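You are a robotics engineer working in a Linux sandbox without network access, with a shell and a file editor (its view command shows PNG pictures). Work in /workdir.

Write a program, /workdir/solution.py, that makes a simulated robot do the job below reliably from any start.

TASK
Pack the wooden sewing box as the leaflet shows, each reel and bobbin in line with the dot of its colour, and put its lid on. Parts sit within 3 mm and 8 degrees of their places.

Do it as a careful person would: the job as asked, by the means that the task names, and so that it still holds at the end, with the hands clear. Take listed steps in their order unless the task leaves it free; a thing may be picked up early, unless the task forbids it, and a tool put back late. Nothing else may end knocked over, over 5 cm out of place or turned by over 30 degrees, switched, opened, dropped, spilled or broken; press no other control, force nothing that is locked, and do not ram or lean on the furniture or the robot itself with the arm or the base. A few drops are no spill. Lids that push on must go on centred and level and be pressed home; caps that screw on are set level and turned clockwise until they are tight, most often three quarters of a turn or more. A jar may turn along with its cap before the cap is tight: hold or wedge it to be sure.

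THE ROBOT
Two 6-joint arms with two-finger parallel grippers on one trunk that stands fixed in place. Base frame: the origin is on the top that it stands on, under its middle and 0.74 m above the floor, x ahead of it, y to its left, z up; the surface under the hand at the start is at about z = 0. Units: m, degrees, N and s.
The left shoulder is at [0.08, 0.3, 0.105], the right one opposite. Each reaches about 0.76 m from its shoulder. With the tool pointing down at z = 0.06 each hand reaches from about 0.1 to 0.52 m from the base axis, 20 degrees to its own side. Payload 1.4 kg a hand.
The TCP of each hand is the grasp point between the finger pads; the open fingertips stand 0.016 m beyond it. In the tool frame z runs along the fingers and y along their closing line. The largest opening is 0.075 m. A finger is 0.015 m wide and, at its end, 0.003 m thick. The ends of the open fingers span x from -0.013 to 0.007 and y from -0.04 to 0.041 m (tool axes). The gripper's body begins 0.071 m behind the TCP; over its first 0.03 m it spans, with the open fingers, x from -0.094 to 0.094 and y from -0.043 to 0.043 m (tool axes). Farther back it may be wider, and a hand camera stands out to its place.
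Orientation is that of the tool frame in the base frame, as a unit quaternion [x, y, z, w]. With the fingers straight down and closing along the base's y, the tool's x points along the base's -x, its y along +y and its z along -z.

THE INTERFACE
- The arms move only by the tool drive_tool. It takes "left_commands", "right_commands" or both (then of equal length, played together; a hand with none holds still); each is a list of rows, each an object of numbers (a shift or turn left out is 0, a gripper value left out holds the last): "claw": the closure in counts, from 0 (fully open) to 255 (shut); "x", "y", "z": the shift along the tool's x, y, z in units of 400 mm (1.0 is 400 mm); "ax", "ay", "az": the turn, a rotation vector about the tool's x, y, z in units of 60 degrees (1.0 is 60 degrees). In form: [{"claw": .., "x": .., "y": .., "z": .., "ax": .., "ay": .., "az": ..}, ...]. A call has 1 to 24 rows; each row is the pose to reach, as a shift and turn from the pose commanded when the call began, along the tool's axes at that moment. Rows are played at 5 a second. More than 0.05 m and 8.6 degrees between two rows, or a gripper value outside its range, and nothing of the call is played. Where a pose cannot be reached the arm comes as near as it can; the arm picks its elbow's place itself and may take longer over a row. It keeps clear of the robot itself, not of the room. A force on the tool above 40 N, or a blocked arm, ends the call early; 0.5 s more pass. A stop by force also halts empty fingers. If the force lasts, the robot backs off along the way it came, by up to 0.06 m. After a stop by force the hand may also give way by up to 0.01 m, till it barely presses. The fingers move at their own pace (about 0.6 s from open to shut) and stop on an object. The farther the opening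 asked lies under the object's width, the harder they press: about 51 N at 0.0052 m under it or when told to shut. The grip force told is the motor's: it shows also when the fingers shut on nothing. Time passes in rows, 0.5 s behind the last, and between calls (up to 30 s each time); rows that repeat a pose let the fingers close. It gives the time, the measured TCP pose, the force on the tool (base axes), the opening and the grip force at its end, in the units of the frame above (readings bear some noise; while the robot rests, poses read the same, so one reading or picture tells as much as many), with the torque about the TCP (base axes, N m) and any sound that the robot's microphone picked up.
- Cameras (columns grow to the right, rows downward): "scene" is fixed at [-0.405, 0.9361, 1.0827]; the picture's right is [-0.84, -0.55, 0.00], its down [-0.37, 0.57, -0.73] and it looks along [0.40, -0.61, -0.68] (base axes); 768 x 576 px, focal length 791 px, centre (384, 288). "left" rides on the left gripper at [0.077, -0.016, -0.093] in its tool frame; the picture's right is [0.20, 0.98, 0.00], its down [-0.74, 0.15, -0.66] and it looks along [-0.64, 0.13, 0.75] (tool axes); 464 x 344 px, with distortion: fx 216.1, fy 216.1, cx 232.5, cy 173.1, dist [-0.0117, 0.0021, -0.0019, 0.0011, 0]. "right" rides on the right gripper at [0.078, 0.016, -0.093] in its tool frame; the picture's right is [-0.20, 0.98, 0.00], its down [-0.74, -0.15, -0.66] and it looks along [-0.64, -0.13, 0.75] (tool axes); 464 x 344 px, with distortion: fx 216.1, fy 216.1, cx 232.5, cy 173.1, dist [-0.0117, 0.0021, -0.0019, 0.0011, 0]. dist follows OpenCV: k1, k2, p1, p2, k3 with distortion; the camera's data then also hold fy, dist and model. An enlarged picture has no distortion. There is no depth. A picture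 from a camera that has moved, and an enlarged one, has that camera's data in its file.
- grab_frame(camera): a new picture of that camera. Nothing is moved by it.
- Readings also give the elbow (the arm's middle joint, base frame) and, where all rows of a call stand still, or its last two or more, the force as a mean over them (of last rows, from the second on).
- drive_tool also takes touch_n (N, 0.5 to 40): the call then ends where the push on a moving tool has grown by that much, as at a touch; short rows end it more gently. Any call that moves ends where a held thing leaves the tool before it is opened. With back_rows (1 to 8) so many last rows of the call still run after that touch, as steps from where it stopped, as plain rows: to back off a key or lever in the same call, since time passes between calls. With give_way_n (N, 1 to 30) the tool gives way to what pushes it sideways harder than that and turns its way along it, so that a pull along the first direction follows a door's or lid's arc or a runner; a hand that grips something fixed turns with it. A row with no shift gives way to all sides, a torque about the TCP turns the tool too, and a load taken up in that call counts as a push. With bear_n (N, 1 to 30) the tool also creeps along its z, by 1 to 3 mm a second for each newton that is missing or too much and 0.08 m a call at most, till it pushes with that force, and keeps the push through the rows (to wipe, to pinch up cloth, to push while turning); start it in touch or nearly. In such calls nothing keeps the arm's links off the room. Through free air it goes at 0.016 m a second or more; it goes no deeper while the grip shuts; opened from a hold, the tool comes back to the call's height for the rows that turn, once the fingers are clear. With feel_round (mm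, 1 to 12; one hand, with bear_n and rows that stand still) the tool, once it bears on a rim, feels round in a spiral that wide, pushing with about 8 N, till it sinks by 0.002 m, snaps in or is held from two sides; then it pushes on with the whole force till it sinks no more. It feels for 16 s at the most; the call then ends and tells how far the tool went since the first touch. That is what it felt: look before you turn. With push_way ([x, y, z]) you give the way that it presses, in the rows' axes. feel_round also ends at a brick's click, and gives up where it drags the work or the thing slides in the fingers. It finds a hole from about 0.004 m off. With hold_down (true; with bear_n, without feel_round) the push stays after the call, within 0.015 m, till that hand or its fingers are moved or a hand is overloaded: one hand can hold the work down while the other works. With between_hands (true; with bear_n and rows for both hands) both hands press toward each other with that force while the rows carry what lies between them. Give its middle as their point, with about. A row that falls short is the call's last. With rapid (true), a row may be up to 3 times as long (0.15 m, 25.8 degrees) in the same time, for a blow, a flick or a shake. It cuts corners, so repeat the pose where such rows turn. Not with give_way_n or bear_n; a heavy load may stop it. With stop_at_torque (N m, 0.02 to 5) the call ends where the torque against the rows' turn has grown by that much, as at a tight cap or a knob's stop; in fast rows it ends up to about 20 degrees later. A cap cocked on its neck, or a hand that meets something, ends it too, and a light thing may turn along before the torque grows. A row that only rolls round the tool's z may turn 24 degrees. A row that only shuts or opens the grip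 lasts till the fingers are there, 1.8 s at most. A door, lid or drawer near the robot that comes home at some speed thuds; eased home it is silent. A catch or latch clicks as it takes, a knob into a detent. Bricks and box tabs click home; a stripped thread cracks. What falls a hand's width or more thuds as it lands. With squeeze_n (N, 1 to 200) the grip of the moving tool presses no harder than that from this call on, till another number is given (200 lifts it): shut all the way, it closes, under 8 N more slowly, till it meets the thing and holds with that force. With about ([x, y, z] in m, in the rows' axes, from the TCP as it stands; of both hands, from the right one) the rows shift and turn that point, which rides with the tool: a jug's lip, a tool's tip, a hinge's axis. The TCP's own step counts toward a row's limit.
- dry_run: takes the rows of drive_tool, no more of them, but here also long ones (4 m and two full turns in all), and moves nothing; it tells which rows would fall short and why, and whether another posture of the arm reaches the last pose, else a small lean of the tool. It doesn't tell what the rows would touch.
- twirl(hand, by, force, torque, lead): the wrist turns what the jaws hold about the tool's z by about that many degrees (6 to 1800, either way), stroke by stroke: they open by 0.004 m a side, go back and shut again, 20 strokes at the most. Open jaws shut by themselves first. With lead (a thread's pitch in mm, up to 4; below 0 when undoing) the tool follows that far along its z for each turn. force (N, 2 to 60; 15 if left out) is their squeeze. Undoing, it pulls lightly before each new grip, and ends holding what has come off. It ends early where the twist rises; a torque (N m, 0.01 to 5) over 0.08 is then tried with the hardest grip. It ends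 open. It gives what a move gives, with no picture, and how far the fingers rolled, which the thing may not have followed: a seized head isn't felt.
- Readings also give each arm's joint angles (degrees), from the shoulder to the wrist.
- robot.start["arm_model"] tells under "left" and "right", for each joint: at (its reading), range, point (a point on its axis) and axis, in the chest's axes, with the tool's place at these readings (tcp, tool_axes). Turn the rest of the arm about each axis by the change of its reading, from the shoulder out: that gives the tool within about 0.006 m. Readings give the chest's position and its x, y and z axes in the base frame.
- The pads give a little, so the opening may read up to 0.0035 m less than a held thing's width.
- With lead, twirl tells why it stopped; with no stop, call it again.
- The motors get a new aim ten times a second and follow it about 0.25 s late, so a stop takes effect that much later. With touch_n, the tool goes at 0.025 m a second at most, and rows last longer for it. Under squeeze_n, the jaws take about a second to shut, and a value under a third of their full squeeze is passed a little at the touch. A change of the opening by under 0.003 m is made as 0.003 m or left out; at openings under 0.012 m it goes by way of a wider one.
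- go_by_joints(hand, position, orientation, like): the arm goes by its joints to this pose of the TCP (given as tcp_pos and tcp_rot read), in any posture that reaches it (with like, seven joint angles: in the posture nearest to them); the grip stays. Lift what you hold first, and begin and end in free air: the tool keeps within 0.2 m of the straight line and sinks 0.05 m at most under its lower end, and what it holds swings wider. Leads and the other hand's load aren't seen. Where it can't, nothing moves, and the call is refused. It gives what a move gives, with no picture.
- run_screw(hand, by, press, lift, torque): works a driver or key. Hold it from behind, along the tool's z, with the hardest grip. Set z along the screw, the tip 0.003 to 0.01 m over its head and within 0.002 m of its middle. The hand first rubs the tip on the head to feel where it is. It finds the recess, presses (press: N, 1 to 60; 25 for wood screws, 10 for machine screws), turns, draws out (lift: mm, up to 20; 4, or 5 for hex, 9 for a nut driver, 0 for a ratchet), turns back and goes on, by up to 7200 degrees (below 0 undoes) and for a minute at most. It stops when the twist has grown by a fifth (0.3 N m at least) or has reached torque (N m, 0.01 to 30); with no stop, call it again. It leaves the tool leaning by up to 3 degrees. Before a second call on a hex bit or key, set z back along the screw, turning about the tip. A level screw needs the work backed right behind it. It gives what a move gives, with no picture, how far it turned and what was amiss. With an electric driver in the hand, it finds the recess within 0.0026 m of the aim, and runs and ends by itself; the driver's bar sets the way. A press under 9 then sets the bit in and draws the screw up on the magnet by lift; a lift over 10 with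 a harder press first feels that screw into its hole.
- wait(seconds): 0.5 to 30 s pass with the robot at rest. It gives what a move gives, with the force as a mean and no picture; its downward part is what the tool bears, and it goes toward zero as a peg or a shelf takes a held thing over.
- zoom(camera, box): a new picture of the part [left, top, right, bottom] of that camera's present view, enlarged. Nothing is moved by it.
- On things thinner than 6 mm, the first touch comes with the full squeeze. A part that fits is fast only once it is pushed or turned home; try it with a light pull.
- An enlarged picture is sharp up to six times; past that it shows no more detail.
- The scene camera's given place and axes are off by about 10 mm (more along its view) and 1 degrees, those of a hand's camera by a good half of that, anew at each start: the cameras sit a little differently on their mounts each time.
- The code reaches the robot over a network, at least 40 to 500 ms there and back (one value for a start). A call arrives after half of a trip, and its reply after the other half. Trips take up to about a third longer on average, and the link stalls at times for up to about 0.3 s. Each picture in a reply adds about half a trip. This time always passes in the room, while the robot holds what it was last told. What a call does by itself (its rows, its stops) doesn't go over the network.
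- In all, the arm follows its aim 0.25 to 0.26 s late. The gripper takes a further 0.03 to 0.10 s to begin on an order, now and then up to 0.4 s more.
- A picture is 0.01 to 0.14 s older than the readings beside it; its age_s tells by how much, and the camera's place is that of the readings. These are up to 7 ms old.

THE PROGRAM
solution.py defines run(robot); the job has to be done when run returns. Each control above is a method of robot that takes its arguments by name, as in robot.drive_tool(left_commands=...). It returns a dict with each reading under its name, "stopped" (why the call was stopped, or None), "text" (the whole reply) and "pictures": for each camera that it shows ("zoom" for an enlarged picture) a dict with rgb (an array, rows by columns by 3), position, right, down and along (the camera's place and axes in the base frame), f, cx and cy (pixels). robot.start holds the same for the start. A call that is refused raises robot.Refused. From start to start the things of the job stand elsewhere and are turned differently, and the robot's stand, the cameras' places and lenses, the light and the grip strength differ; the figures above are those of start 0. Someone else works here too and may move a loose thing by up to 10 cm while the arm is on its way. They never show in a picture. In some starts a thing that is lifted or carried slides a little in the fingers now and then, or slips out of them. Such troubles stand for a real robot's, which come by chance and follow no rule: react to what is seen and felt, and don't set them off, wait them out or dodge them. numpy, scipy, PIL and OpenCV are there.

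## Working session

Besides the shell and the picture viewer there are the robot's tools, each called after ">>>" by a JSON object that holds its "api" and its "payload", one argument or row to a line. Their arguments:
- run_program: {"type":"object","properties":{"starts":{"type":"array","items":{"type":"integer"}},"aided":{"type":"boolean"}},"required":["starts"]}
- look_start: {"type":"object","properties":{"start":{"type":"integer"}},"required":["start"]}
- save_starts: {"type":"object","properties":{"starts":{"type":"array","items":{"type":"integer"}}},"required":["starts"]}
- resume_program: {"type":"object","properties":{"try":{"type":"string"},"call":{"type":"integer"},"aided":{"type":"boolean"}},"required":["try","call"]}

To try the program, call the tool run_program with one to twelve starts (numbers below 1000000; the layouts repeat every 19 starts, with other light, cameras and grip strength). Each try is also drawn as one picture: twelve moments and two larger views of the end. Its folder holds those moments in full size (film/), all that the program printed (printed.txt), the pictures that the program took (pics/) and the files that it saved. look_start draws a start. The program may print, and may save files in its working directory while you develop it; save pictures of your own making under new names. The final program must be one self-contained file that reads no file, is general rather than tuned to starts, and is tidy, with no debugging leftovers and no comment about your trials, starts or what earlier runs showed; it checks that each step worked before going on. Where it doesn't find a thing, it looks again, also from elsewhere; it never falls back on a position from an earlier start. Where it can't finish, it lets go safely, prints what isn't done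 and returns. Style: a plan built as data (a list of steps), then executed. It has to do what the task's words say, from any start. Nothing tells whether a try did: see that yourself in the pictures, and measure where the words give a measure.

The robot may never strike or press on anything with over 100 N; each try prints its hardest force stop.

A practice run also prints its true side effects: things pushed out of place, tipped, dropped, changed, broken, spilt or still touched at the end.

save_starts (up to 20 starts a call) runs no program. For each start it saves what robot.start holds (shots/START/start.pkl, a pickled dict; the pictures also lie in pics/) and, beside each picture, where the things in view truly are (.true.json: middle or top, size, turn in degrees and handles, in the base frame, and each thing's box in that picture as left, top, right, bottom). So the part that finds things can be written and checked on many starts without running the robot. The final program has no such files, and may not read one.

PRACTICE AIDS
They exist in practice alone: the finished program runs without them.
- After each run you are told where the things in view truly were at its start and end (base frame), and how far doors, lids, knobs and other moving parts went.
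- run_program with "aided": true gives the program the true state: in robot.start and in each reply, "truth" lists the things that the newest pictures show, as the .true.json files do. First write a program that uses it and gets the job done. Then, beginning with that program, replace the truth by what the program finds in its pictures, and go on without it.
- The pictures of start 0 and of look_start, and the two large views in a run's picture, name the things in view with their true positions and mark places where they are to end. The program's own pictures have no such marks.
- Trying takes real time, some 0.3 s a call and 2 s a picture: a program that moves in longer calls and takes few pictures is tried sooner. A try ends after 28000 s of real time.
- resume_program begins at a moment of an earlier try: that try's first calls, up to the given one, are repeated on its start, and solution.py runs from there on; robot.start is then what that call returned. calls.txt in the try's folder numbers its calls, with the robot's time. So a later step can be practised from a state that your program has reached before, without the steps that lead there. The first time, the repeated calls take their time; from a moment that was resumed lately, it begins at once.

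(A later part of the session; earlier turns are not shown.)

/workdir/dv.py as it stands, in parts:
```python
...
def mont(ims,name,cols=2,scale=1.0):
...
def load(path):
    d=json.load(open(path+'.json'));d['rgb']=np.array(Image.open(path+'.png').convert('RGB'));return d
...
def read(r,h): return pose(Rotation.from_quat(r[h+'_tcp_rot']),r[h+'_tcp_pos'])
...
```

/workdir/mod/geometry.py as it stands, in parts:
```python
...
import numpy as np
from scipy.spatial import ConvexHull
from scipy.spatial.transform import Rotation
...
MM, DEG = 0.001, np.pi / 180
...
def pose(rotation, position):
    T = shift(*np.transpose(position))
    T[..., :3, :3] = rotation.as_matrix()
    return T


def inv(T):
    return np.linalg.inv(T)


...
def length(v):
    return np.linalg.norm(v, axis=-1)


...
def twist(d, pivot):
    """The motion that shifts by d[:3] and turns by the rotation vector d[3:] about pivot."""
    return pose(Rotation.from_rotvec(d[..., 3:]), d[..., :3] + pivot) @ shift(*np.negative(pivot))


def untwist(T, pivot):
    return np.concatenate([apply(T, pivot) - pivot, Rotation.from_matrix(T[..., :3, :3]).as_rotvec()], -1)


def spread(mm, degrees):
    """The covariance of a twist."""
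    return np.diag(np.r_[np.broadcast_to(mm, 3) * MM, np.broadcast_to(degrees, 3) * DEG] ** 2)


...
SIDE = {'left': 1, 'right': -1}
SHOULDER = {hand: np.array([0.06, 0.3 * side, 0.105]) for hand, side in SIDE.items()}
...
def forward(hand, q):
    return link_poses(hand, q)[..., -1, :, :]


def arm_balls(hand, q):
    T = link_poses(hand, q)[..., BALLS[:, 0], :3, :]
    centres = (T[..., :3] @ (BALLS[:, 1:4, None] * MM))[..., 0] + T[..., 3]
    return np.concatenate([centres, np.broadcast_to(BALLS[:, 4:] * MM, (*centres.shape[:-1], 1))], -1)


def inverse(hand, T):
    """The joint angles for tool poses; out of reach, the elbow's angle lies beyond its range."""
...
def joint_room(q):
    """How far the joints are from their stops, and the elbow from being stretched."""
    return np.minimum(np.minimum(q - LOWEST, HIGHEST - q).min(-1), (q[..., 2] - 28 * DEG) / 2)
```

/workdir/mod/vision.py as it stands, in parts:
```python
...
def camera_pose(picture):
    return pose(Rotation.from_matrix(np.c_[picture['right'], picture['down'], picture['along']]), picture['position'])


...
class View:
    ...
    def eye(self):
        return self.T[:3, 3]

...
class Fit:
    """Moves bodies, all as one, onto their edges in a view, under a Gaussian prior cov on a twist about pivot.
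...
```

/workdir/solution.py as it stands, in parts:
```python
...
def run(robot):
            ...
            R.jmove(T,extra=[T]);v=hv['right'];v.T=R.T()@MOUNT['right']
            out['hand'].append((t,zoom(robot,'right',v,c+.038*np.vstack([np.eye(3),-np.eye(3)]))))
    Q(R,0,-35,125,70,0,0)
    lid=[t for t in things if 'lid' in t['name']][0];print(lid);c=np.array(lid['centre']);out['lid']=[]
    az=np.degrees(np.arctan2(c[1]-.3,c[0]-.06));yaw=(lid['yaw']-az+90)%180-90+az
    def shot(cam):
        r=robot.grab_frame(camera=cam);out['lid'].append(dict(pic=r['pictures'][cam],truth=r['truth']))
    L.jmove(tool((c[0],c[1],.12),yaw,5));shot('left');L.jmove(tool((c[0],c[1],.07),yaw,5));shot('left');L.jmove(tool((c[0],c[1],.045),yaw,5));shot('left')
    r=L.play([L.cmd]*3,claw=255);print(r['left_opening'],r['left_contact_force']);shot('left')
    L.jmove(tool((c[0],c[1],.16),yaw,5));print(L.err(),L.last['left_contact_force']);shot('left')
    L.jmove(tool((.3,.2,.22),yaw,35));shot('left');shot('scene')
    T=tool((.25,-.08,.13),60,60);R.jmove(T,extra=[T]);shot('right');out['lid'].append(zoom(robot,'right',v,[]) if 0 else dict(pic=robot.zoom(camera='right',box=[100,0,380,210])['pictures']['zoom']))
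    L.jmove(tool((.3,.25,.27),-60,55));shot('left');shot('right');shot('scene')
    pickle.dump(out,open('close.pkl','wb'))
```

```bash
cd /workdir && cat mod/vision.py && cat dv.py
```

```text
from shapes import *

# ---------------------------------------------------------------- pictures

# What a paint may look like in any light: ramps of hue (degrees), saturation and brightness (1 is a well lit table).
ANY = (-1, -1, 9, 9)
LOOKS = dict(red=((340, 350, 369, 377), (0.12, 0.3, 9, 9), ANY), pink=((275, 300, 348, 358), (0.06, 0.16, 0.52, 0.62), (0.2, 0.3, 9, 9)),
             yellow=((37, 42, 64, 75), (0.3, 0.55, 9, 9), ANY), brass=((24, 31, 50, 58), (0.56, 0.72, 9, 9), (0.1, 0.2, 9, 9)),
             gold=((30, 37, 58, 66), (0.25, 0.5, 9, 9), ANY), blue=((210, 219, 235, 247), (0.13, 0.4, 9, 9), (0.08, 0.15, 9, 9)),
             chalk=((185, 203, 224, 234), (0.1, 0.2, 0.42, 0.55), (0.3, 0.4, 9, 9)), green=((100, 120, 150, 163), (0.15, 0.33, 9, 9), ANY),
             purple=((245, 257, 290, 305), (0.2, 0.38, 9, 9), ANY), beech=((20, 28, 44, 54), (0.12, 0.25, 0.62, 0.74), (0.15, 0.3, 9, 9)),
             black=(None, (-1, -1, 0.2, 0.4), (-1, -1, 0.36, 0.52)), white=(None, (-1, -1, 0.16, 0.28), (0.25, 0.4, 9, 9)),
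             bore=(None, ANY, (-1, -1, 0.4, 0.65)), wood=((8, 17, 42, 50), (0.12, 0.25, 9, 9), ANY))


def ramp(x, limits):
    a, b, c, d = limits
    return np.clip(np.minimum((x - a) / (b - a + 1e-6), (d - x) / (d - c + 1e-6)), 0, 1)


def camera_pose(picture):
    return pose(Rotation.from_matrix(np.c_[picture['right'], picture['down'], picture['along']]), picture['position'])


def white_balance(rgb):
    """Channel gains that make the light, nearly grey parts of a picture grey."""
    pixels, gain = rgb[::4, ::4].reshape(-1, 3).astype(float), np.ones(3)
    pixels = pixels[(pixels.max(1) < 250) & (pixels.min(1) > 90)]
    for limit in (0.25, 0.12, 0.08):
        grey = pixels[np.ptp(pixels * gain, axis=1) < limit * (pixels * gain).max(1)]
        if len(grey) > 50:
            gain = np.median(grey, 0).mean() / np.median(grey, 0)
    return gain


def sample(image, uv):
    flat = np.asarray(uv, np.float32).reshape(-1, 2)
    grid = np.vstack([flat, np.zeros((256 - len(flat) % 256, 2), np.float32)]).reshape(-1, 256, 2)
    out = cv2.remap(image, grid, None, cv2.INTER_LINEAR, borderMode=cv2.BORDER_REPLICATE)
    return out.reshape(-1, *image.shape[2:])[:len(flat)].reshape(*np.shape(uv)[:-1], *image.shape[2:])


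class View:
    """A pinhole picture; T is the camera's pose (x right, y down, z along)."""

    def __init__(self, picture, gain):
        rgb, self.f, self.c = picture['rgb'], picture['f'], np.array([picture['cx'], picture['cy']]) - 0.5
        if 'dist' in picture:
            rgb = cv2.undistort(rgb, np.array([[self.f, 0, self.c[0]], [0, picture['fy'], self.c[1]], [0, 0, 1]]), np.array(picture['dist']))
        self.rgb = cv2.GaussianBlur(np.minimum(rgb * gain, 255 * gain.min()).astype(np.float32), (0, 0), 0.6)
        self.T, self.size = camera_pose(picture), np.array(rgb.shape[1::-1])
        self.hidden, self.maps = np.zeros(rgb.shape[:2], np.uint8), {}

    @property
    def eye(self):
        return self.T[:3, 3]

    def hsv(self):
        bright = max(np.percentile(self.rgb[::6, ::6].max(2), 90), 150)
        return cv2.split(cv2.cvtColor(self.rgb / np.float32(bright), cv2.COLOR_RGB2HSV))

    def likeness(self, paint):
        """How much each pixel looks like a paint, from 0 to 1."""
        if paint not in self.maps:
            (hue, saturation, value), (hues, saturations, values) = self.hsv, LOOKS[paint]
            self.maps[paint] = ramp(saturation, saturations) * ramp(value, values)
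            if hues:
                self.maps[paint] *= ramp(np.where(hue < hues[0], hue + 360, hue), hues)
        return self.maps[paint]

    def project(self, points):
        Q = (points - self.eye) @ self.T[:3, :3]
        return Q[..., :2] / np.maximum(Q[..., 2:], MM) * self.f + self.c

    def rays(self, uv):
        return unit(np.concatenate([(uv - self.c) / self.f, np.ones((*uv.shape[:-1], 1))], -1)) @ self.T[:3, :3].T

    def pixels_per_metre(self, point):
        return self.f / max((point - self.eye) @ self.T[:3, Z], 0.02)

    def shows(self, uv, rim=3):
        u = np.clip(np.round(uv), 0, self.size - 1).astype(int)
        return ((uv > rim) & (uv < self.size - 1 - rim)).all(-1) & (self.hidden[u[..., 1], u[..., 0]] == 0)

    def hide(self, balls):
        for ball in balls[(balls[:, :3] - self.eye) @ self.T[:3, Z] > balls[:, 3]]:
            centre = np.clip(self.project(ball[:3]), -2e4, 2e4).astype(int).tolist()
            cv2.circle(self.hidden, centre, int(ball[3] * self.pixels_per_metre(ball[:3])), 1, -1)

    def rectified(self, image, area, height, step):
        """An image as seen from above, for things at one height; rows run along x, columns along y."""
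        x, y = np.meshgrid(np.arange(*area[0], step), np.arange(*area[1], step), indexing='ij')
        points = np.dstack([x, y, np.full(x.shape, height)])
        uv = self.project(points)
        return sample(image, uv), self.shows(uv), points


class Edges:
    """The edges of some bodies that a view should show, with the step in colour across them."""

    def __init__(self, view, bodies, others, most=2400):
        points, ways = zip(*(body.shape.edges(apply(inv(body.T), view.eye)) for body in bodies))
        P = np.vstack([apply(body.T, p) for body, p in zip(bodies, points)])
        ways = np.vstack([w @ body.T[:3, :3].T for body, w in zip(bodies, ways)])
        uv, far = view.project(P), length(P - view.eye)
        ways = view.project(P + 1e-4 * ways) - uv
        index = np.flatnonzero(view.shows(uv) & (length(ways) * far > 2e-5 * view.f))
        if len(index) > most:
            index = index[np.linspace(0, len(index) - 1, most).astype(int)]
        normal, far = unit(ways[index]) @ [[0, 1], [-1, 0]], far[index]
        probes = uv[index] + np.array([-1.5, -0.15, 0.15, 1.5])[:, None, None] * normal
        depth, _, _, colour = cast(view.eye, view.rays(probes).reshape(-1, 3), [*bodies, *others])
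        depth, colour = depth.reshape(4, -1), colour.reshape(4, -1, 3)
        change = length(np.diff(colour, axis=0))
        good = (change[1] > 30) & (change[0] + change[2] < 0.3 * change[1]) & (np.abs(depth[1:3].min(0) - far) < 1.5 * MM + 3 * far / view.f)
        self.index, self.P, self.normal, self.step = index[good], P[index[good]], normal[good], (colour[3] - colour[0])[good]

    def response(self, view, P, reach):
        """How well each place along each edge's normal, half a pixel apart, shows the expected step."""
        uv = view.project(P)[:, None] + np.arange(-2 * reach - 2, 2 * reach + 3)[:, None] / 2 * self.normal[:, None]
        along = (self.normal @ [[0, 1], [-1, 0]])[:, None]
        profile = sum(sample(view.rgb, uv + k * along) for k in (-1, 0, 1)) / 3
        change = profile[:, 4:] - profile[:, :-4]
        agree = np.maximum((change * unit(self.step)[:, None]).sum(2), 0)
        return agree ** 2 / (length(change) + 1e-6) * view.shows(uv[:, 2:-2], 1)

    def offsets(self, view, P, reach):
        """The offset along each normal of the best edge nearby, and a weight for it."""
        R = self.response(view, P, reach + 1)
        s, each = np.arange(R.shape[1]) / 2 - reach - 1, np.arange(len(R))
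        peak = np.pad((R[:, 1:-1] >= R[:, :-2]) & (R[:, 1:-1] > R[:, 2:]), ((0, 0), (1, 1)))
        k = np.clip((peak * R * np.exp(-0.5 * (s / reach) ** 2)).argmax(1), 1, len(s) - 2)
        a, b, c = (R[each, k + i] for i in (-1, 0, 1))
        return s[k] + np.clip(0.25 * (a - c) / (a - 2 * b + c - 1e-6), -0.25, 0.25), peak[each, k] * np.clip((b - 5) / 35, 0, 1)

    def jacobian(self, view, P, pivot):
        """Pixels along each normal for a shift and a turn about pivot."""
        Q = (P - view.eye) @ view.T[:3, :3]
        g = np.c_[self.normal, -(self.normal * Q[:, :2]).sum(1) / Q[:, Z]] * (view.f / Q[:, 2:]) @ view.T[:3, :3].T
        return np.c_[g, np.cross(P - pivot, g)]


def best_twist(score, cov, first, later, stages):
    """A random search, ever narrower, for the twist with the best score(twists, stage) under a Gaussian prior."""
    rng, root, best = np.random.default_rng(0), np.linalg.cholesky(cov + 1e-14 * np.eye(6)), np.zeros((1, 6))
    for stage in range(stages):
        n, width = (later, 0.65 * 0.62 ** stage) if stage else (first, 1.1)
        tried = np.vstack([best, best[rng.integers(len(best), size=n)] + width * rng.standard_normal((n, 6))])
        merit = score(tried @ root.T, stage) - 0.002 * (tried ** 2).sum(1)
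        best = tried[np.argsort(-merit)[:max(3, later // 16 >> stage)]]
    return root @ best[0]


class Fit:
    """Moves bodies, all as one, onto their edges in a view, under a Gaussian prior cov on a twist about pivot.
    info and pull are what the picture tells of that twist; score is the share of the edges that it shows."""

    def __init__(self, view, bodies, others, pivot, cov):
        d, prior = np.zeros(6), np.linalg.inv(cov + 1e-14 * np.eye(6))
        self.motion, self.cov, self.score, self.count = np.eye(4), cov, 0.0, 0
        for reaches in ((), (3, 3, 2), (2, 2, 1.5)):
            M = twist(d, pivot)
            edges = Edges(view, [Body(b.shape, M @ b.T) for b in bodies], others)
            if len(edges.P) < 12:
                return
            rest = apply(inv(M), edges.P)
            if not reaches:
                d = self.search(view, edges, pivot, cov)
            for reach in reaches:
                P = apply(twist(d, pivot), rest)
                miss, weight = edges.offsets(view, P, int(np.ceil(reach)))
                J, step = edges.jacobian(view, P, pivot + d[:3]), np.zeros(6)
                for _ in range(4):
                    w = weight / (1 + ((miss - J @ step) / (0.3 * reach)) ** 2) ** 2 / 0.6 ** 2
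                    self.info = J.T @ (J * w[:, None])
                    step = np.linalg.solve(self.info + prior, J.T @ (w * miss) - prior @ d)
                d = untwist(twist(step, pivot + d[:3]) @ twist(d, pivot), pivot)
        self.motion, self.cov, self.pull = twist(d, pivot), np.linalg.inv(self.info + prior), (self.info + prior) @ d
        self.score, self.count = float(np.mean((weight > 0.1) & (np.abs(miss - J @ step) < 1))), len(miss)

    @staticmethod
    def search(view, edges, pivot, cov):
        pick = np.unique(np.linspace(0, len(edges.P) - 1, 350).astype(int))
        J = edges.jacobian(view, edges.P, pivot)[pick].astype(np.float32)
        wide = np.sqrt(np.percentile(np.einsum('ij,jk,ik->i', J, cov, J), 90))
        reach = int(np.clip(3 * wide, 4, 70))
        R = edges.response(view, edges.P, reach)[pick]
        R = (R / (R + 0.25 * length(edges.step[pick])[:, None])).astype(np.float32)

        def score(twists, stage):
            blur = max(0.8, min(wide / 2.5, 8) * 0.65 ** stage)
            table = np.pad(cv2.GaussianBlur(R, (int(8 * blur) * 2 + 1, 1), 2 * blur) * max(1, blur ** 0.7), ((0, 0), (1, 1)))
            k = np.clip(twists.astype(np.float32) @ J.T * 2 + (2 * reach + 1.5), 0, 4 * reach + 2).astype(np.int32)
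            return table.ravel()[k + np.arange(len(J)) * table.shape[1]].mean(1)

        return best_twist(score, cov, int(np.clip(300 * wide, 400, 4000)), int(np.clip(100 * wide, 150, 700)), 7 if wide > 3 else 4)


class Patch:
    """Points on a body, with the paints that they should show, and points round it that should not show its colour.
    seen is the share of the body that nothing hides."""

    def __init__(self, view, body, others, colour):
        n, reach = 27, 1.3 * body.shape.radius * view.pixels_per_metre(body.centre)
        uv = view.project(body.centre) + np.dstack(np.meshgrid(*[np.linspace(-reach, reach, n)] * 2)).reshape(-1, 2)
        rays, far = view.rays(uv), length(body.centre - view.eye)
        depth, who, paint, _ = cast(view.eye, rays, [body])
        behind, _, backdrop, _ = cast(view.eye, rays, others)
        on, shown = who == 0, view.shows(uv, 1)
        near = cv2.dilate(on.reshape(n, n).astype(np.uint8), cv2.getStructuringElement(cv2.MORPH_ELLIPSE, (5, 5))).ravel() > 0
        inside = on & shown & (depth < behind + 4 * MM)
        alike = [PAINTS.index(p) for p in {'white': ('white', 'table', 'paper'), 'black': ('black', 'grip', 'felt', 'plate')}.get(colour, (colour,))]
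        around = near & ~on & shown & (behind > far - body.shape.radius) & ~np.isin(backdrop, alike)
        self.view, self.body, self.seen = view, body, inside.sum() / max(on.sum(), 1)
        points = view.eye + rays * np.where(on, depth, far)[:, None]
        groups = [(PAINTS[p], points[inside & (paint == p)]) for p in np.unique(paint[inside]) if PAINTS[p] in LOOKS]
        weights = np.array([np.sqrt(len(P)) * (1.6 if name == 'bore' else 1) for name, P in groups])
        self.groups = [(name, P, w / weights.sum()) for (name, P), w in zip(groups, weights)]
        if around.any():
            self.groups.append((colour, points[around], -0.8 * around.sum() / (near & ~on).sum()))

    def score(self, twists, stage=None):
        M, total = twist(twists, self.body.centre), np.zeros(len(twists))
        for paint, P, weight in self.groups:
            total += weight * sample(self.view.likeness(paint), self.view.project(apply(M, P[::1 + len(P) // 90]))).mean(1)
        return total

    def search(self, cov):
        return twist(best_twist(self.score, cov, 400, 150, 5), self.body.centre) @ self.body.T


class Sighting:
    """Where a view shows a body near a guessed pose: first by its colours, then by its edges."""

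    def __init__(self, view, body, others, colour, cov):
        self.T, self.cov, self.score, self.match = body.T, cov, 0.0, 0.0
        for narrow in (1, 0.3):
            patch = Patch(view, Body(body.shape, self.T), others, colour)
            self.seen = patch.seen
            if self.seen < 0.1:
                return
            self.T = patch.search(cov * narrow)
        rough = Body(body.shape, self.T)
        fit = Fit(view, [rough], others, rough.centre, cov * 0.3)
        self.T, self.cov, self.fit = fit.motion @ rough.T, fit.cov, fit
        patch = Patch(view, Body(body.shape, self.T), others, colour)
        self.seen, self.match, self.score = patch.seen, patch.score(np.zeros((1, 6)))[0], fit.score


def blobs(view, colour, radius, height, area, known, most=5):
    """Places where a patch of a colour, about so wide and so high, is not explained by the known bodies."""
    image = view.likeness(colour).copy()
    if colour == 'white':
        value, blur = view.hsv[2], max(3.0, 3 * radius * view.pixels_per_metre(np.r_[np.mean(area, 1), 0]))
        small = cv2.GaussianBlur(cv2.resize(value, None, fx=0.25, fy=0.25, interpolation=cv2.INTER_AREA), (0, 0), blur / 4)
        image *= np.clip(np.abs(value / cv2.resize(small, value.shape[::-1]) - 1) / 0.15, 0, 1)
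    for body in known:
        outline = view.project(apply(body.T, np.vstack(body.shape.hulls)))
        cv2.fillConvexPoly(image, cv2.convexHull(np.clip(outline, -2e4, 2e4).astype(np.int32)), 0)
    step = 1.5 * MM
    image, shown, points = view.rectified(image, area, height, step)
    image = cv2.GaussianBlur(image * shown, (0, 0), 0.6 * radius / step) - cv2.GaussianBlur(image * shown, (0, 0), 1.6 * radius / step)
    peaks = (image > 0.08) & shown & (image >= cv2.dilate(image, np.ones((int(1.5 * radius / step) * 2 + 1,) * 2)))
    return points[peaks][np.argsort(-image[peaks])[:most]]


def rectangles(view, half, height, area, most):
    """The likeliest poses of a wooden rectangle with these half sides that lies level at this height."""
    step = 2.5 * MM
    blur = max(0.5, 0.4 * step * view.pixels_per_metre(np.r_[np.mean(area, 1), 0]))
    image, shown, points = view.rectified(cv2.GaussianBlur(np.dstack([view.rgb, view.likeness('wood')]), (0, 0), blur), area, height, step)
    wood = cv2.dilate(image[..., 3], np.ones((3, 3))) * cv2.erode(shown.astype(np.uint8), np.ones((3, 3)))
    gradient = np.stack([cv2.Sobel(np.log(image[..., :3] + 20), -1, *order) / 8 for order in ((0, 1), (1, 0))], -1)
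    gradient = np.take_along_axis(gradient, length(gradient).argmax(2)[..., None, None], 2)[:, :, 0]
    gradient = (gradient * (wood / (length(gradient) + 0.04))[..., None]).astype(np.float32)
    n, middle, found = int(np.hypot(*shown.shape)), np.array(shown.shape) / 2, []
    a, b = np.round(np.array(half) / step).astype(int)
    for yaw in np.arange(0, 180, 2.5) * DEG:
        R = turn(Z, yaw)[:2, :2]
        back = np.c_[R, middle - R @ (n / 2, n / 2)]
        along, across = np.moveaxis(np.abs(cv2.warpAffine(gradient, back[::-1][:, [1, 0, 2]], (n, n), flags=cv2.WARP_INVERSE_MAP | cv2.INTER_LINEAR)
                                           @ R.astype(np.float32)), 2, 0)
        ends, sides = cv2.blur(np.maximum(along - 2 * across, 0), (2 * b + 1, 2)), cv2.blur(np.maximum(across - 2 * along, 0), (2, 2 * a + 1))
        total = sum(np.roll(np.sqrt(np.abs(line) + 0.02), k * s, axis) for line, k, axis in ((ends, a, 0), (sides, b, 1)) for s in (-1, 1))
        for _ in range(3):
            i, j = np.unravel_index(total.argmax(), total.shape)
            found.append((total[i, j], points[0, 0, :2] + back @ (i - 0.5, j - 0.5, 1) * step, yaw))
            total[max(i - 6, 0):i + 7, max(j - 6, 0):j + 7] = 0
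    kept = []
    for _, place, yaw in sorted(found, key=lambda f: -f[0]):
        if all(length(place - p) > 0.015 or abs(np.sin(yaw - w)) > 0.12 for p, w in kept):
            kept.append((place, yaw))
    return [shift(*place) @ turn(Z, yaw) for place, yaw in kept[:most]]
import sys,pickle,json,time,glob; sys.path.insert(0,'/workdir/mod')
from vision import *
from PIL import Image
np.set_printoptions(precision=3,suppress=True,linewidth=170)
def mont(ims,name,cols=2,scale=1.0):
    ims=[np.clip(np.asarray(i),0,255).astype(np.uint8) for i in ims]
    if scale!=1: ims=[cv2.resize(i,None,fx=scale,fy=scale,interpolation=cv2.INTER_AREA if scale<1 else cv2.INTER_CUBIC) for i in ims]
    h=max(i.shape[0] for i in ims);w=max(i.shape[1] for i in ims)
    W=np.zeros((h*((len(ims)+cols-1)//cols),w*cols,3),np.uint8)
    for k,i in enumerate(ims):
        if i.ndim==2: i=np.dstack([i]*3)
        W[(k//cols)*h:(k//cols)*h+i.shape[0],(k%cols)*w:(k%cols)*w+i.shape[1]]=i[...,:3]
    Image.fromarray(W).save('/workdir/v/'+name+'.png')
def overlay(view,bodies,others=(),k=1,col=(0,255,0),im=None):
    if im is None: im=cv2.resize(np.clip(view.rgb,0,255).astype(np.uint8),None,fx=k,fy=k,interpolation=cv2.INTER_CUBIC)
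    for b in bodies:
        e=Edges(view,[b],[o for o in [*bodies,*others] if o is not b])
        for u in view.project(e.P): cv2.circle(im,tuple(np.round(((u+.5)*k-.5)*16).astype(int).tolist()),8,col,-1,cv2.LINE_AA,4)
    return im
def load(path):
    d=json.load(open(path+'.json'));d['rgb']=np.array(Image.open(path+'.png').convert('RGB'));return d
def truth(s):
    th=json.load(open(f'/workdir/shots/{s%19}/pics/000_scene.true.json'))['things']
    b=th[0];c=[t for t in th if 'chalk' in t['name']][0]['centre']
    return shift(*b['centre'][:2])@turn(Z,b['yaw']*DEG),shift(c[0]-.01,c[1]-.093),th
def start(s): return pickle.load(open(f'/workdir/shots/{s}/start.pkl','rb'))
def read(r,h): return pose(Rotation.from_quat(r[h+'_tcp_rot']),r[h+'_tcp_pos'])
def xyw(T): return np.r_[T[:2,3]*1000,np.degrees(np.arctan2(T[1,0],T[0,0]))].round(1)
```

```bash
cd /workdir && cat src/dev.py probe_survey.py src/ba.py && ls v | head -100 && ls runs && cat t.py
```

```text
import pickle, time, os
from kin import *
np.set_printoptions(precision=4,suppress=True,linewidth=160)
def read(r,h): return pose(Ro.from_quat(r[h+'_tcp_rot']).as_matrix(),r[h+'_tcp_pos'])
def row(T0,T,claw=None):
    D=inv(T0)@T; v=Ro.from_matrix(D[:3,:3]).as_rotvec(degrees=True)/60; s=D[:3,3]/0.4
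    d=dict(x=float(s[0]),y=float(s[1]),z=float(s[2]),ax=float(v[0]),ay=float(v[1]),az=float(v[2]))
    if claw is not None: d['claw']=claw
    return d
class Arm:
    def __init__(s,robot,h):
        s.r=robot;s.h=h;s.last=robot.start;s.cmd=read(robot.start,h);s.log=[]
    def sync(s,T):
        r=s.r.go_by_joints(hand=s.h,position=T[:3,3].tolist(),orientation=Ro.from_matrix(T[:3,:3]).as_quat().tolist())
        s.cmd=T;s.last=r;return r
    def play(s,Ts,claw=None,**k):
        for i in range(0,len(Ts),24):
            c=Ts[i:i+24]
            r=s.r.drive_tool(**{s.h+'_commands':[row(s.cmd,T,claw) for T in c]},**k)
            s.cmd=c[-1];s.last=r
            if r['stopped'] or 'out of reach' in r['text']: print('STOP',r['text'])
        return r
    def jmove(s,T,extra=[],**k):
        a=ik(s.h,s.cmd);b=ik(s.h,T)
        n=1
        while True:
            Ts=[fk(s.h,a+(b-a)*i/n) for i in range(n+1)]
            if all(np.linalg.norm(A[:3,3]-B[:3,3])<0.04 and Ro.from_matrix(A[:3,:3].T@B[:3,:3]).magnitude()<0.14 for A,B in zip(Ts,Ts[1:])): break
            n+=1
        return s.play(Ts[1:]+extra,**k)
    def T(s): return read(s.last,s.h)
    def err(s):
        T=s.T();return np.r_[(T[:3,3]-s.cmd[:3,3])*1000,np.degrees(ik(s.h,T)-ik(s.h,s.cmd))].round(2)
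import sys,os; sys.path.insert(0,'/workdir/src')
from dev import *
from vis import *
def zoom(robot,cam,v,P):
    uv=v.project(np.array(P))+0.5; lo,hi=np.clip(uv.min(0),0,v.size),np.clip(uv.max(0),0,v.size)
    w=min(max((hi-lo)[0],(hi-lo)[1]*4/3,v.size[0]/6),v.size[0],v.size[1]*4/3);s=np.array([w,w*.75])
    lo=np.clip((lo+hi)/2-s/2,0,v.size-s)
    r=robot.zoom(camera=cam,box=[int(x) for x in np.r_[lo,lo+s]])
    return dict(pic=r['pictures']['zoom'],truth=r.get('truth'))
def rect(x0,x1,y0,y1): return [(x,y,z) for x in (x0,x1) for y in (y0,y1) for z in (0,.05)]
def run(robot):
    t0=time.time()
    L=Arm(robot,'left'); R=Arm(robot,'right'); out={'truth':robot.start['truth']}
    sv=View(robot.start['pictures']['scene'])
    def full(cam):
        r=robot.grab_frame(camera=cam);return dict(pic=r['pictures'][cam],truth=r.get('truth'))
    def Q(A,*q):
        A.jmove(fk(A.h,np.radians(q)),extra=[fk(A.h,np.radians(q))])
    L.sync(fk('left',np.radians([0,-5,105,55,0,0])));R.sync(fk('right',np.radians([0,-5,105,55,0,0])))
    def hand(A,name):
        out[name]=full(A.h);out[name].update(T=A.T(),op=A.last[A.h+'_opening'])
    Q(R,0,-35,125,70,0,0)
    if sv.T[1,3]>0.6: Q(L,140,-20,115,60,0,0)
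    else: Q(L,90,-35,125,70,0,0)
    out['q']={A.h:ik(A.h,A.T()) for A in (L,R)}
    out['scene']=full('scene')
    for k,b in dict(far=(.27,.55,-.36,.1),near=(.02,.32,-.36,.1),box=(.14,.54,-.07,.42),lid=(.14,.54,.25,.72),leaf=(.5,.9,-.1,.5)).items(): out[k]=zoom(robot,'scene',sv,rect(*b))
    for A in (L,R):
        hand(A,A.h+'park');out[A.h+'fing']=dict(pic=robot.zoom(camera=A.h,box=[100,90,380,300])['pictures']['zoom'],op=A.last[A.h+'_opening'],T=A.T())
    for i,q in enumerate([(25,-20,110,80,0,0),(25,10,85,80,0,0),(60,-5,100,80,0,0)]):
        Q(R,*q);hand(R,f'right{i}')
    Q(R,0,-35,125,70,0,0)
    for i,q in enumerate([(30,-20,110,80,0,0),(-25,-20,110,80,0,0),(-55,10,85,80,0,0)]):
        Q(L,*q);hand(L,f'left{i}')
    pickle.dump(out,open('survey.pkl','wb'));print(time.time()-t0,L.last['time'],time.strftime('%X'))
from vis import *
def bundle(make,p,free,views,T_of,others_of,iters=((4,3),(3,3),(2,4)),move='cam',cov=None,sig=3.0,verbose=True):
    """refine model params p[free] and each view's pose (move='cam') or object pose (move='obj')"""
    p=dict(p);p0=dict(p)
    for reach,n in iters:
      for it in range(n):
        S=make(p);Sd=[]
        for k in free:
            for eps in (0.01,-0.01):
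                s=make({**p,k:p[k]+eps})
                if len(s.points)==len(S.points) and len(s.flanks)==len(S.flanks): break
            Sd.append((s,eps))
        H=np.eye(len(free))/sig**2;g=-np.array([p[k]-p0[k] for k in free])/sig**2;keep=[];sc=[]
        for i,v in enumerate(views):
            T=T_of[i];b=Body(S,T);e=Edges(v,[b],others_of(i),most=1500)
            if len(e.P)<15: continue
            miss,w=e.offsets(v,e.P,reach);w=w/(1+(miss/(0.35*reach))**2)**2/0.6**2
            piv=b.centre;J=e.jacobian(v,e.P,piv);eye=apply(inv(T),v.T[:3,3])
            K=np.array([((apply(T,s.edges(eye)[0][e.index])-e.P)*J[:,:3]).sum(1)/eps for s,eps in Sd]).T.reshape(len(J),-1)
            A=np.linalg.inv(J.T@(J*w[:,None])+np.linalg.inv(cov if cov is not None else spread(5,2)));B=J.T@(K*w[:,None]);a=J.T@(w*miss)
            H+=K.T@(K*w[:,None])-B.T@A@B;g+=K.T@(w*miss)-B.T@A@a;keep.append((i,A,B,a,piv));sc.append(np.mean((np.abs(miss)<.5)&(w>.1)))
        d=np.linalg.solve(H,g)*1.3
        for k,x in zip(free,d): p[k]+=x
        for i,A,B,a,piv in keep:
            M=twist(A@(a-B@d),piv)
            if move=='cam': views[i].T=inv(M)@views[i].T
            else: T_of[i]=M@T_of[i]
      if verbose: print(reach,'score',np.round(np.mean(sc),3),np.round(min(sc),2),'step',np.abs(d).max().round(3))
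    sd=np.sqrt(np.diag(np.linalg.inv(H)))
    if verbose: print(', '.join(f'{k}={p[k]:.2f}'+(f'(±{s:.2f})' if s>0.1 else '') for k,s in zip(free,sd)))
    return p
a.png
b.png
c.png
d.png
sc0.png
sc1.png
sc2.png
sc3.png
sc4.png
002_start1
003_start5
004_start5
005_start5
006_start0
006_start1
006_start13
006_start2
006_start4
006_start7
007_start1
007_start14
007_start4
from dv import *
cam=pickle.load(open('truecam.pkl','rb'))
area=((.05,.62),(-.45,.8))
for s in range(19):
    r=start(s);pic=r['pictures']['scene'];qs={h:inverse(h,read(r,h)) for h in SIDE}
    try: o=pickle.load(open(f'runs/006_start{s}/survey.pkl','rb'));pic=o['scene']['pic'];qs=o['q']
    except Exception: pass
    v=View(pic,white_balance(pic['rgb']));v.T=cam[s];Tb,Tp,th=truth(s)
    v.hide(np.vstack([arm_balls(h,qs[h]) for h in SIDE]+[POLE]))
    t0=time.time();B=rectangles(v,(.138,.095),.068,area,8);t1=time.time();P=rectangles(v,(.14,.12),.006,area,8)
    def rank(C,T):
        d=[length(c[:2,3]-T[:2,3])+.1*abs(np.cross(c[:3,0],T[:3,0])[2]) for c in C];return int(np.argmin(d)),round(min(d)*1000,1)
    print(s,rank(B,Tb),rank(P,Tp),round(t1-t0,2))
```

View /workdir/start0/pics/000_scene.png

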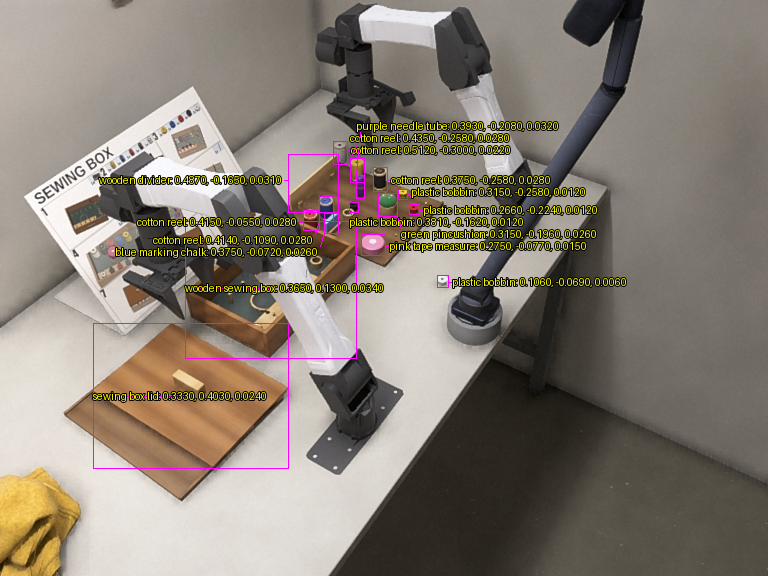

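```bash
cd /workdir && cat > t.py <<'E'
from dv import *
o=pickle.load(open('runs/006_start1/survey.pkl','rb'))
mont([o[k]['pic']['rgb'] for k in ('scene','far','box','lid')],'a')
mont([o[k]['pic']['rgb'] for k in ('right0','right1','right2','left0','left1','left2')],'b',3)
E
python t.py
```

```text
(no output)
```

View /workdir/v/a.png

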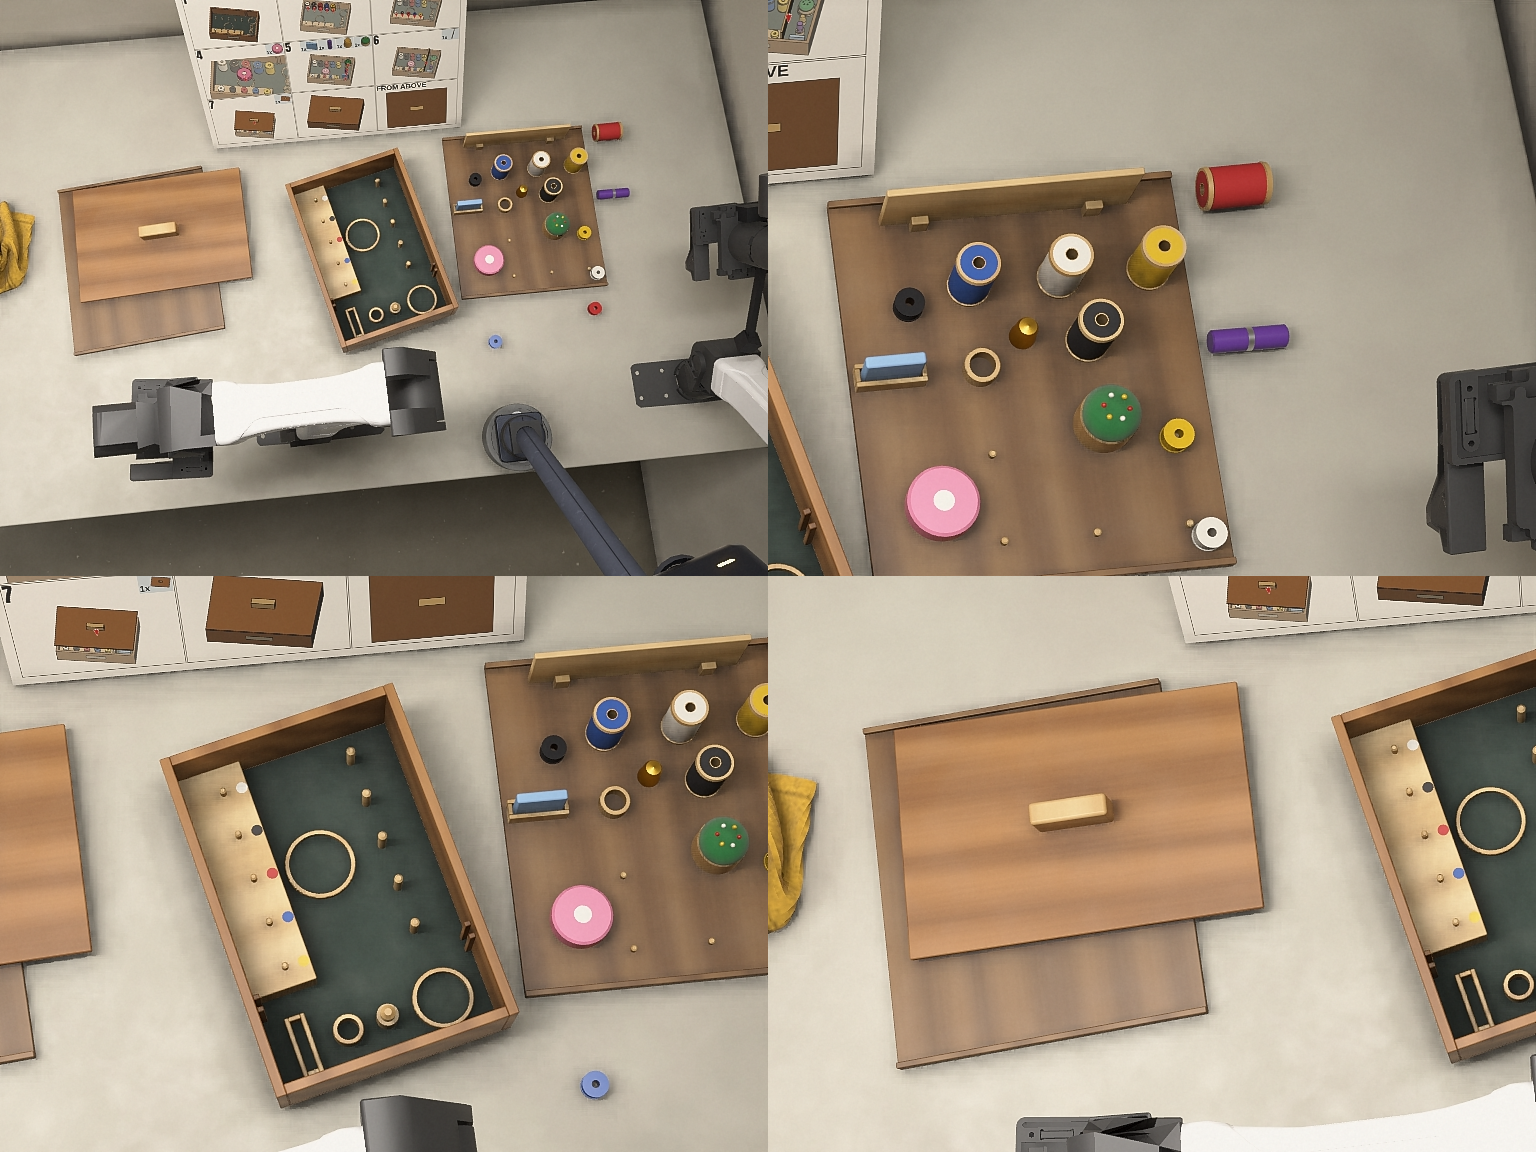

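View /workdir/v/b.png

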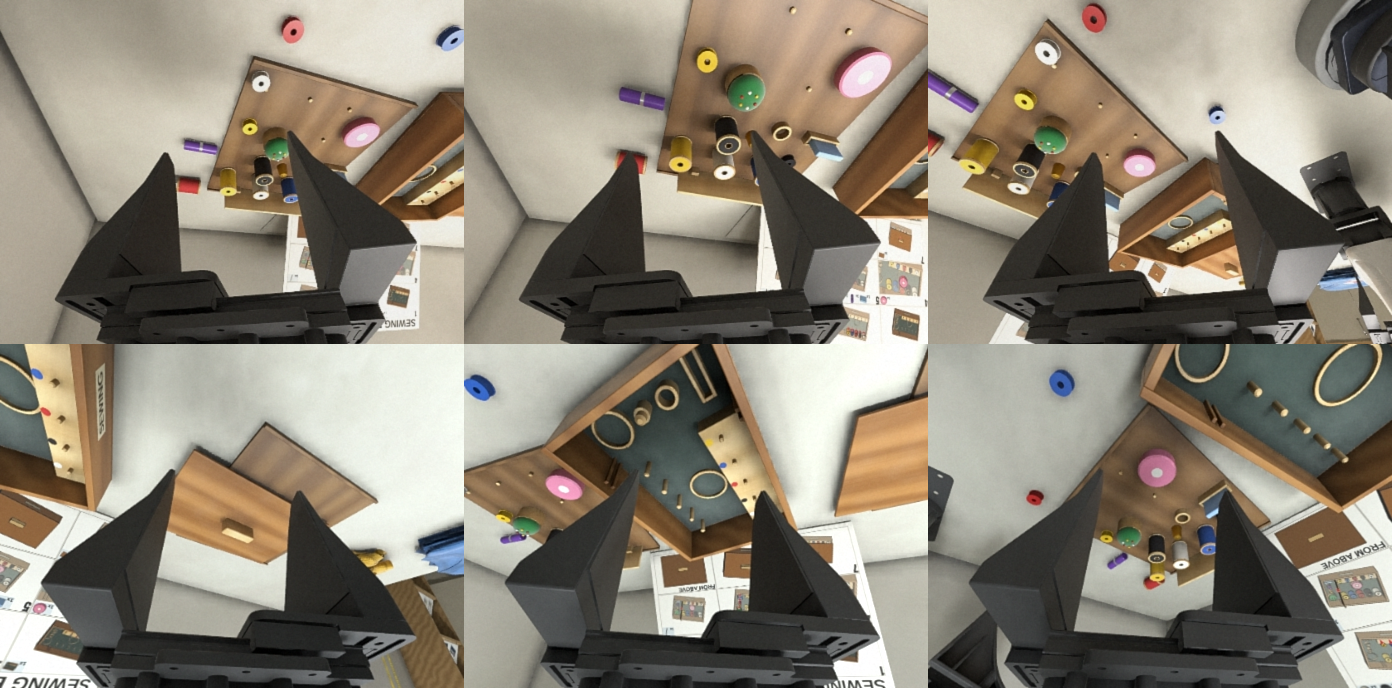

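```bash
cd /workdir && cat > mod/belief.py <<'E'
from vision import *

# ---------------------------------------------------------------- where the cameras and hands truly are


def read_pose(reply, hand):
    return pose(Rotation.from_quat(reply[hand + '_tcp_rot']), reply[hand + '_tcp_pos'])


class Belief:
    """A Kalman filter over what the readings leave open: the cameras' mounts, the arms' bases, their joints' zeros and
    play, and the places of the box and the board, which serve as landmarks. Joint angles are always those of the motors."""

    PLAY, MEMORY = 0.25 * DEG, 25 * DEG

    def __init__(self, start):
        priors = {'scene': spread(13, 1.1), 'box': spread(0, 0), 'board': spread(0, 0)}
        self.origin, self.q = {'scene': camera_pose(start['pictures']['scene'])}, {}
        for hand in SIDE:
            self.origin[hand] = inv(read_pose(start, hand)) @ camera_pose(start['pictures'][hand])
            self.q[hand] = inverse(hand, read_pose(start, hand))
            priors |= {hand: spread(5, 0.5), (hand, 'base'): spread(3, 0.15), (hand, 'zeros'): np.eye(6) * (1.7 * DEG) ** 2,
                       (hand, 'play'): np.eye(6) * self.PLAY ** 2}
        self.slot = {name: slice(6 * i, 6 * i + 6) for i, name in enumerate(priors)}
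        self.x, self.P = np.zeros(6 * len(priors)), block_diag(*priors.values())

    def state(self, name, x=None):
        return (self.x if x is None else x)[..., self.slot[name]]

    def place(self, name, x=None):
        """The pose of a landmark or of the scene camera, or that of a hand's camera on its tool."""
        return self.origin[name] @ twist(self.state(name, x), np.zeros(3))

    def base(self, hand, x=None):
        return twist(self.state((hand, 'base'), x), SHOULDER[hand])

    def offsets(self, hand, x=None):
        return self.state((hand, 'zeros'), x) + self.state((hand, 'play'), x)

    def tool(self, hand, q=None, x=None):
        return self.base(hand, x) @ forward(hand, (self.q[hand] if q is None else q) + self.offsets(hand, x))

    def joints(self, hand, T):
        return inverse(hand, inv(self.base(hand)) @ T) - self.offsets(hand)

    def balls(self, hand, q=None):
        return arm_balls(hand, (self.q[hand] if q is None else q) + self.offsets(hand))

    def camera(self, name, x=None):
        return self.tool(name, x=x) @ self.place(name, x) if name in SIDE else self.place(name, x)

    def loosen(self, name, cov, keep=1.0):
        s = self.slot[name]
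        self.x[s] *= keep
        self.P[s] *= keep
        self.P[:, s] *= keep
        self.P[s, s] += cov

    def moved(self, hand, q, shaken=0.0):
        keep = np.exp(-length(q - self.q[hand]) / self.MEMORY - shaken)
        self.loosen((hand, 'play'), np.eye(6) * (1 - keep ** 2) * self.PLAY ** 2, keep)
        self.q[hand] = q

    def put(self, name, T, cov):
        self.origin[name] = T
        self.loosen(name, cov, 0.0)

    def doubt(self, view, place, pivot):
        """How a thing at place(x) would seem to move in a view for a change of the state, and the covariance of that."""
        tried = self.x + 1e-5 * np.eye(len(self.x))
        H = untwist(self.camera(view.name) @ inv(self.camera(view.name, tried)) @ place(tried) @ inv(place(self.x)), pivot).T / 1e-5
        return H, H @ self.P @ H.T

    def learn(self, view, place, bodies, others, least=0.45):
        """Fits bodies that ride on place(x) in a view and, if enough of their edges show, takes that in."""
        view.T, pivot = self.camera(view.name), np.mean([body.centre for body in bodies], 0)
        H, S = self.doubt(view, place, pivot)
        S = S + spread(0.15, 0.06)
        fit = Fit(view, bodies, others, pivot, S)
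        if fit.score >= least and fit.count >= 40:
            K = self.P @ H.T @ inv(np.eye(6) + fit.info @ S)
            self.x = self.x + K @ fit.pull
            self.P -= K @ fit.info @ H @ self.P
            self.P = (self.P + self.P.T) / 2
            view.T = self.camera(view.name)
        return fit
E
cat > mod/arm.py <<'E'
from belief import *

# ---------------------------------------------------------------- driving an arm

WIDE = 0.075


class Trouble(Exception):
    """A move or a look did not turn out as planned."""


def strides(hand, waypoints, pace=1.0):
    """Joint angles along a path through waypoints, so far apart that each makes one row, easing in and out."""
    fine = np.vstack([waypoints[0], *(np.linspace(a, b, 41)[1:] for a, b in zip(waypoints, waypoints[1:]))])
    T = forward(hand, fine)
    steps = untwist(inv(T[:-1]) @ T[1:], np.zeros(3))
    rows = np.r_[0, np.cumsum(np.maximum(length(steps[:, :3]) / 0.045, length(steps[:, 3:]) / (8 * DEG)) / pace + 1e-9)]
    n = int(np.ceil(rows[-1] + 0.9))
    share = np.cumsum(np.r_[0.7, np.ones(max(n - 2, 0)), 0.4][-n:])
    return np.array([np.interp(share / share[-1] * rows[-1], rows, column) for column in fine.T]).T


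class Arm:
    """One arm. aim holds the joint angles last commanded, which the soft joints trail."""

    def __init__(self, robot, hand, belief):
        self.robot, self.hand, self.belief = robot, hand, belief
        self.note(robot.start)
        self.aim = self.q

    @property
    def q(self):
        return self.belief.q[self.hand]

    @property
    def tool(self):
        return self.belief.tool(self.hand)

    def note(self, reply):
        self.belief.moved(self.hand, inverse(self.hand, read_pose(reply, self.hand)))
        self.opening, self.force = reply[self.hand + '_opening'], np.array(reply[self.hand + '_contact_force'])

    def play(self, path, opening=None, **options):
        """Drives through joint angles, a row for each, and tells why the robot stopped early, if it did."""
        claw = {} if opening is None else {'claw': float(np.clip(255 * (1 - opening / WIDE), 0, 255))}
        for rows in np.array_split(np.array(path), (len(path) + 23) // 24):
            steps = untwist(inv(forward(self.hand, self.aim)) @ forward(self.hand, rows), np.zeros(3)) / np.repeat([0.4, 60 * DEG], 3)
            commands = [dict(zip(('x', 'y', 'z', 'ax', 'ay', 'az'), step.tolist()), **claw) for step in steps]
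            reply = self.robot.drive_tool(**{self.hand + '_commands': commands}, **options)
            self.note(reply)
            lost = reply['stopped'] or 'bear_n' in options or 'out of reach' in reply['text']
            self.aim, self.text = self.q if lost else rows[-1], reply['text']
            if reply['stopped']:
                return reply['stopped']

    def follow(self, waypoints, opening=None, pace=1.0):
        if np.abs(self.aim - self.q).max() > 1.5 * DEG:
            self.aim = self.q
        stopped = self.play(strides(self.hand, [self.aim, *waypoints], pace), opening)
        if stopped:
            raise Trouble(f'the {self.hand} arm was stopped: {stopped}')

    def line(self, T, step, start=None):
        """Joint angles along a straight line of the tool, about step apart."""
        start = self.tool if start is None else start
        d = untwist(T @ inv(start), start[:3, 3])
        n = int(max(length(d[:3]) / step, length(d[3:]) / (5 * DEG))) + 1
        path = self.belief.joints(self.hand, twist(d * np.arange(1, n + 1)[:, None] / n, start[:3, 3]) @ start)
        if joint_room(path).min() < -1.5 * DEG:
            raise Trouble(f'the {self.hand} arm cannot reach')
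        return path

    def grip(self, opening, **options):
        self.play([self.aim], opening, **options)
E
sed -i 's/^from scipy.spatial import ConvexHull/from scipy.linalg import block_diag\nfrom scipy.spatial import ConvexHull/' mod/geometry.py
python - <<'E'
import re
p='/workdir/mod/vision.py';s=open(p).read()
s=s.replace('''    def __init__(self, picture, gain):
        rgb, self.f''','''    def __init__(self, name, picture, gain):
        self.name = name
        rgb, self.f''')
open(p,'w').write(s)
E
cat shots/1/pics/000_scene.true.json | head -c 1500; echo; cat runs/007_start1/calls.txt | head -20
```

```text
{"time_s": 0.0, "things": [{"name": "wooden sewing box", "centre": [0.314, 0.195, 0.034], "size": [0.276, 0.19, 0.068], "yaw": -166.0, "tilt": 0, "foot_top_z": [0.0, 0.068], "box": [303, 147, 459, 353]}, {"name": "cotton reel", "centre": [0.435, -0.096, 0.028], "size": [0.03, 0.03, 0.044], "yaw": -90.0, "tilt": 0, "foot_top_z": [0.006, 0.05], "box": [527, 151, 550, 177]}, {"name": "plastic bobbin", "centre": [0.246, -0.169, 0.012], "size": [0.021, 0.02, 0.012], "yaw": 125.0, "tilt": 0, "foot_top_z": [0.006, 0.018], "box": [590, 266, 605, 280]}, {"name": "cotton reel", "centre": [0.388, -0.109, 0.028], "size": [0.03, 0.03, 0.044], "yaw": 11.0, "tilt": 0, "foot_top_z": [0.006, 0.05], "box": [539, 177, 563, 203]}, {"name": "plastic bobbin", "centre": [0.424, 0.009, 0.012], "size": [0.021, 0.02, 0.012], "yaw": 125.0, "tilt": 0, "foot_top_z": [0.006, 0.018], "box": [469, 173, 482, 187]}, {"name": "cotton reel", "centre": [0.487, -0.224, 0.015], "size": [0.03, 0.03, 0.044], "yaw": -180.0, "tilt": 90, "foot_top_z": [-0.007, 0.036], "box": [592, 122, 623, 142]}, {"name": "plastic bobbin", "centre": [0.189, -0.157, 0.006], "size": [0.021, 0.02, 0.012], "yaw":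 98.0, "tilt": 0, "foot_top_z": [0.0, 0.012], "box": [587, 302, 602, 315]}, {"name": "cotton reel", "centre": [0.435, -0.034, 0.028], "size": [0.03, 0.03, 0.044], "yaw": -90.0, "tilt": 0, "foot_top_z": [0.006, 0.05], "box": [491, 154, 513, 181]}, {"name": "plastic bobbin", "centre": [0.151, 0.01, 0.006], "size": [0.021, 0.02, 0.01
1 1.3 s go_by_joints
2 2.7 s go_by_joints
3 4.8 s drive_tool
4 8.4 s drive_tool
5 8.8 s zoom
6 9.3 s zoom
7 9.9 s zoom
8 10.4 s zoom
9 11.0 s zoom
10 11.5 s zoom
11 12.1 s zoom
12 12.6 s zoom
13 13.1 s zoom
14 13.7 s zoom
15 14.2 s zoom
16 14.8 s zoom
17 15.3 s zoom
18 15.9 s zoom
19 16.4 s zoom
20 16.9 s zoom
```

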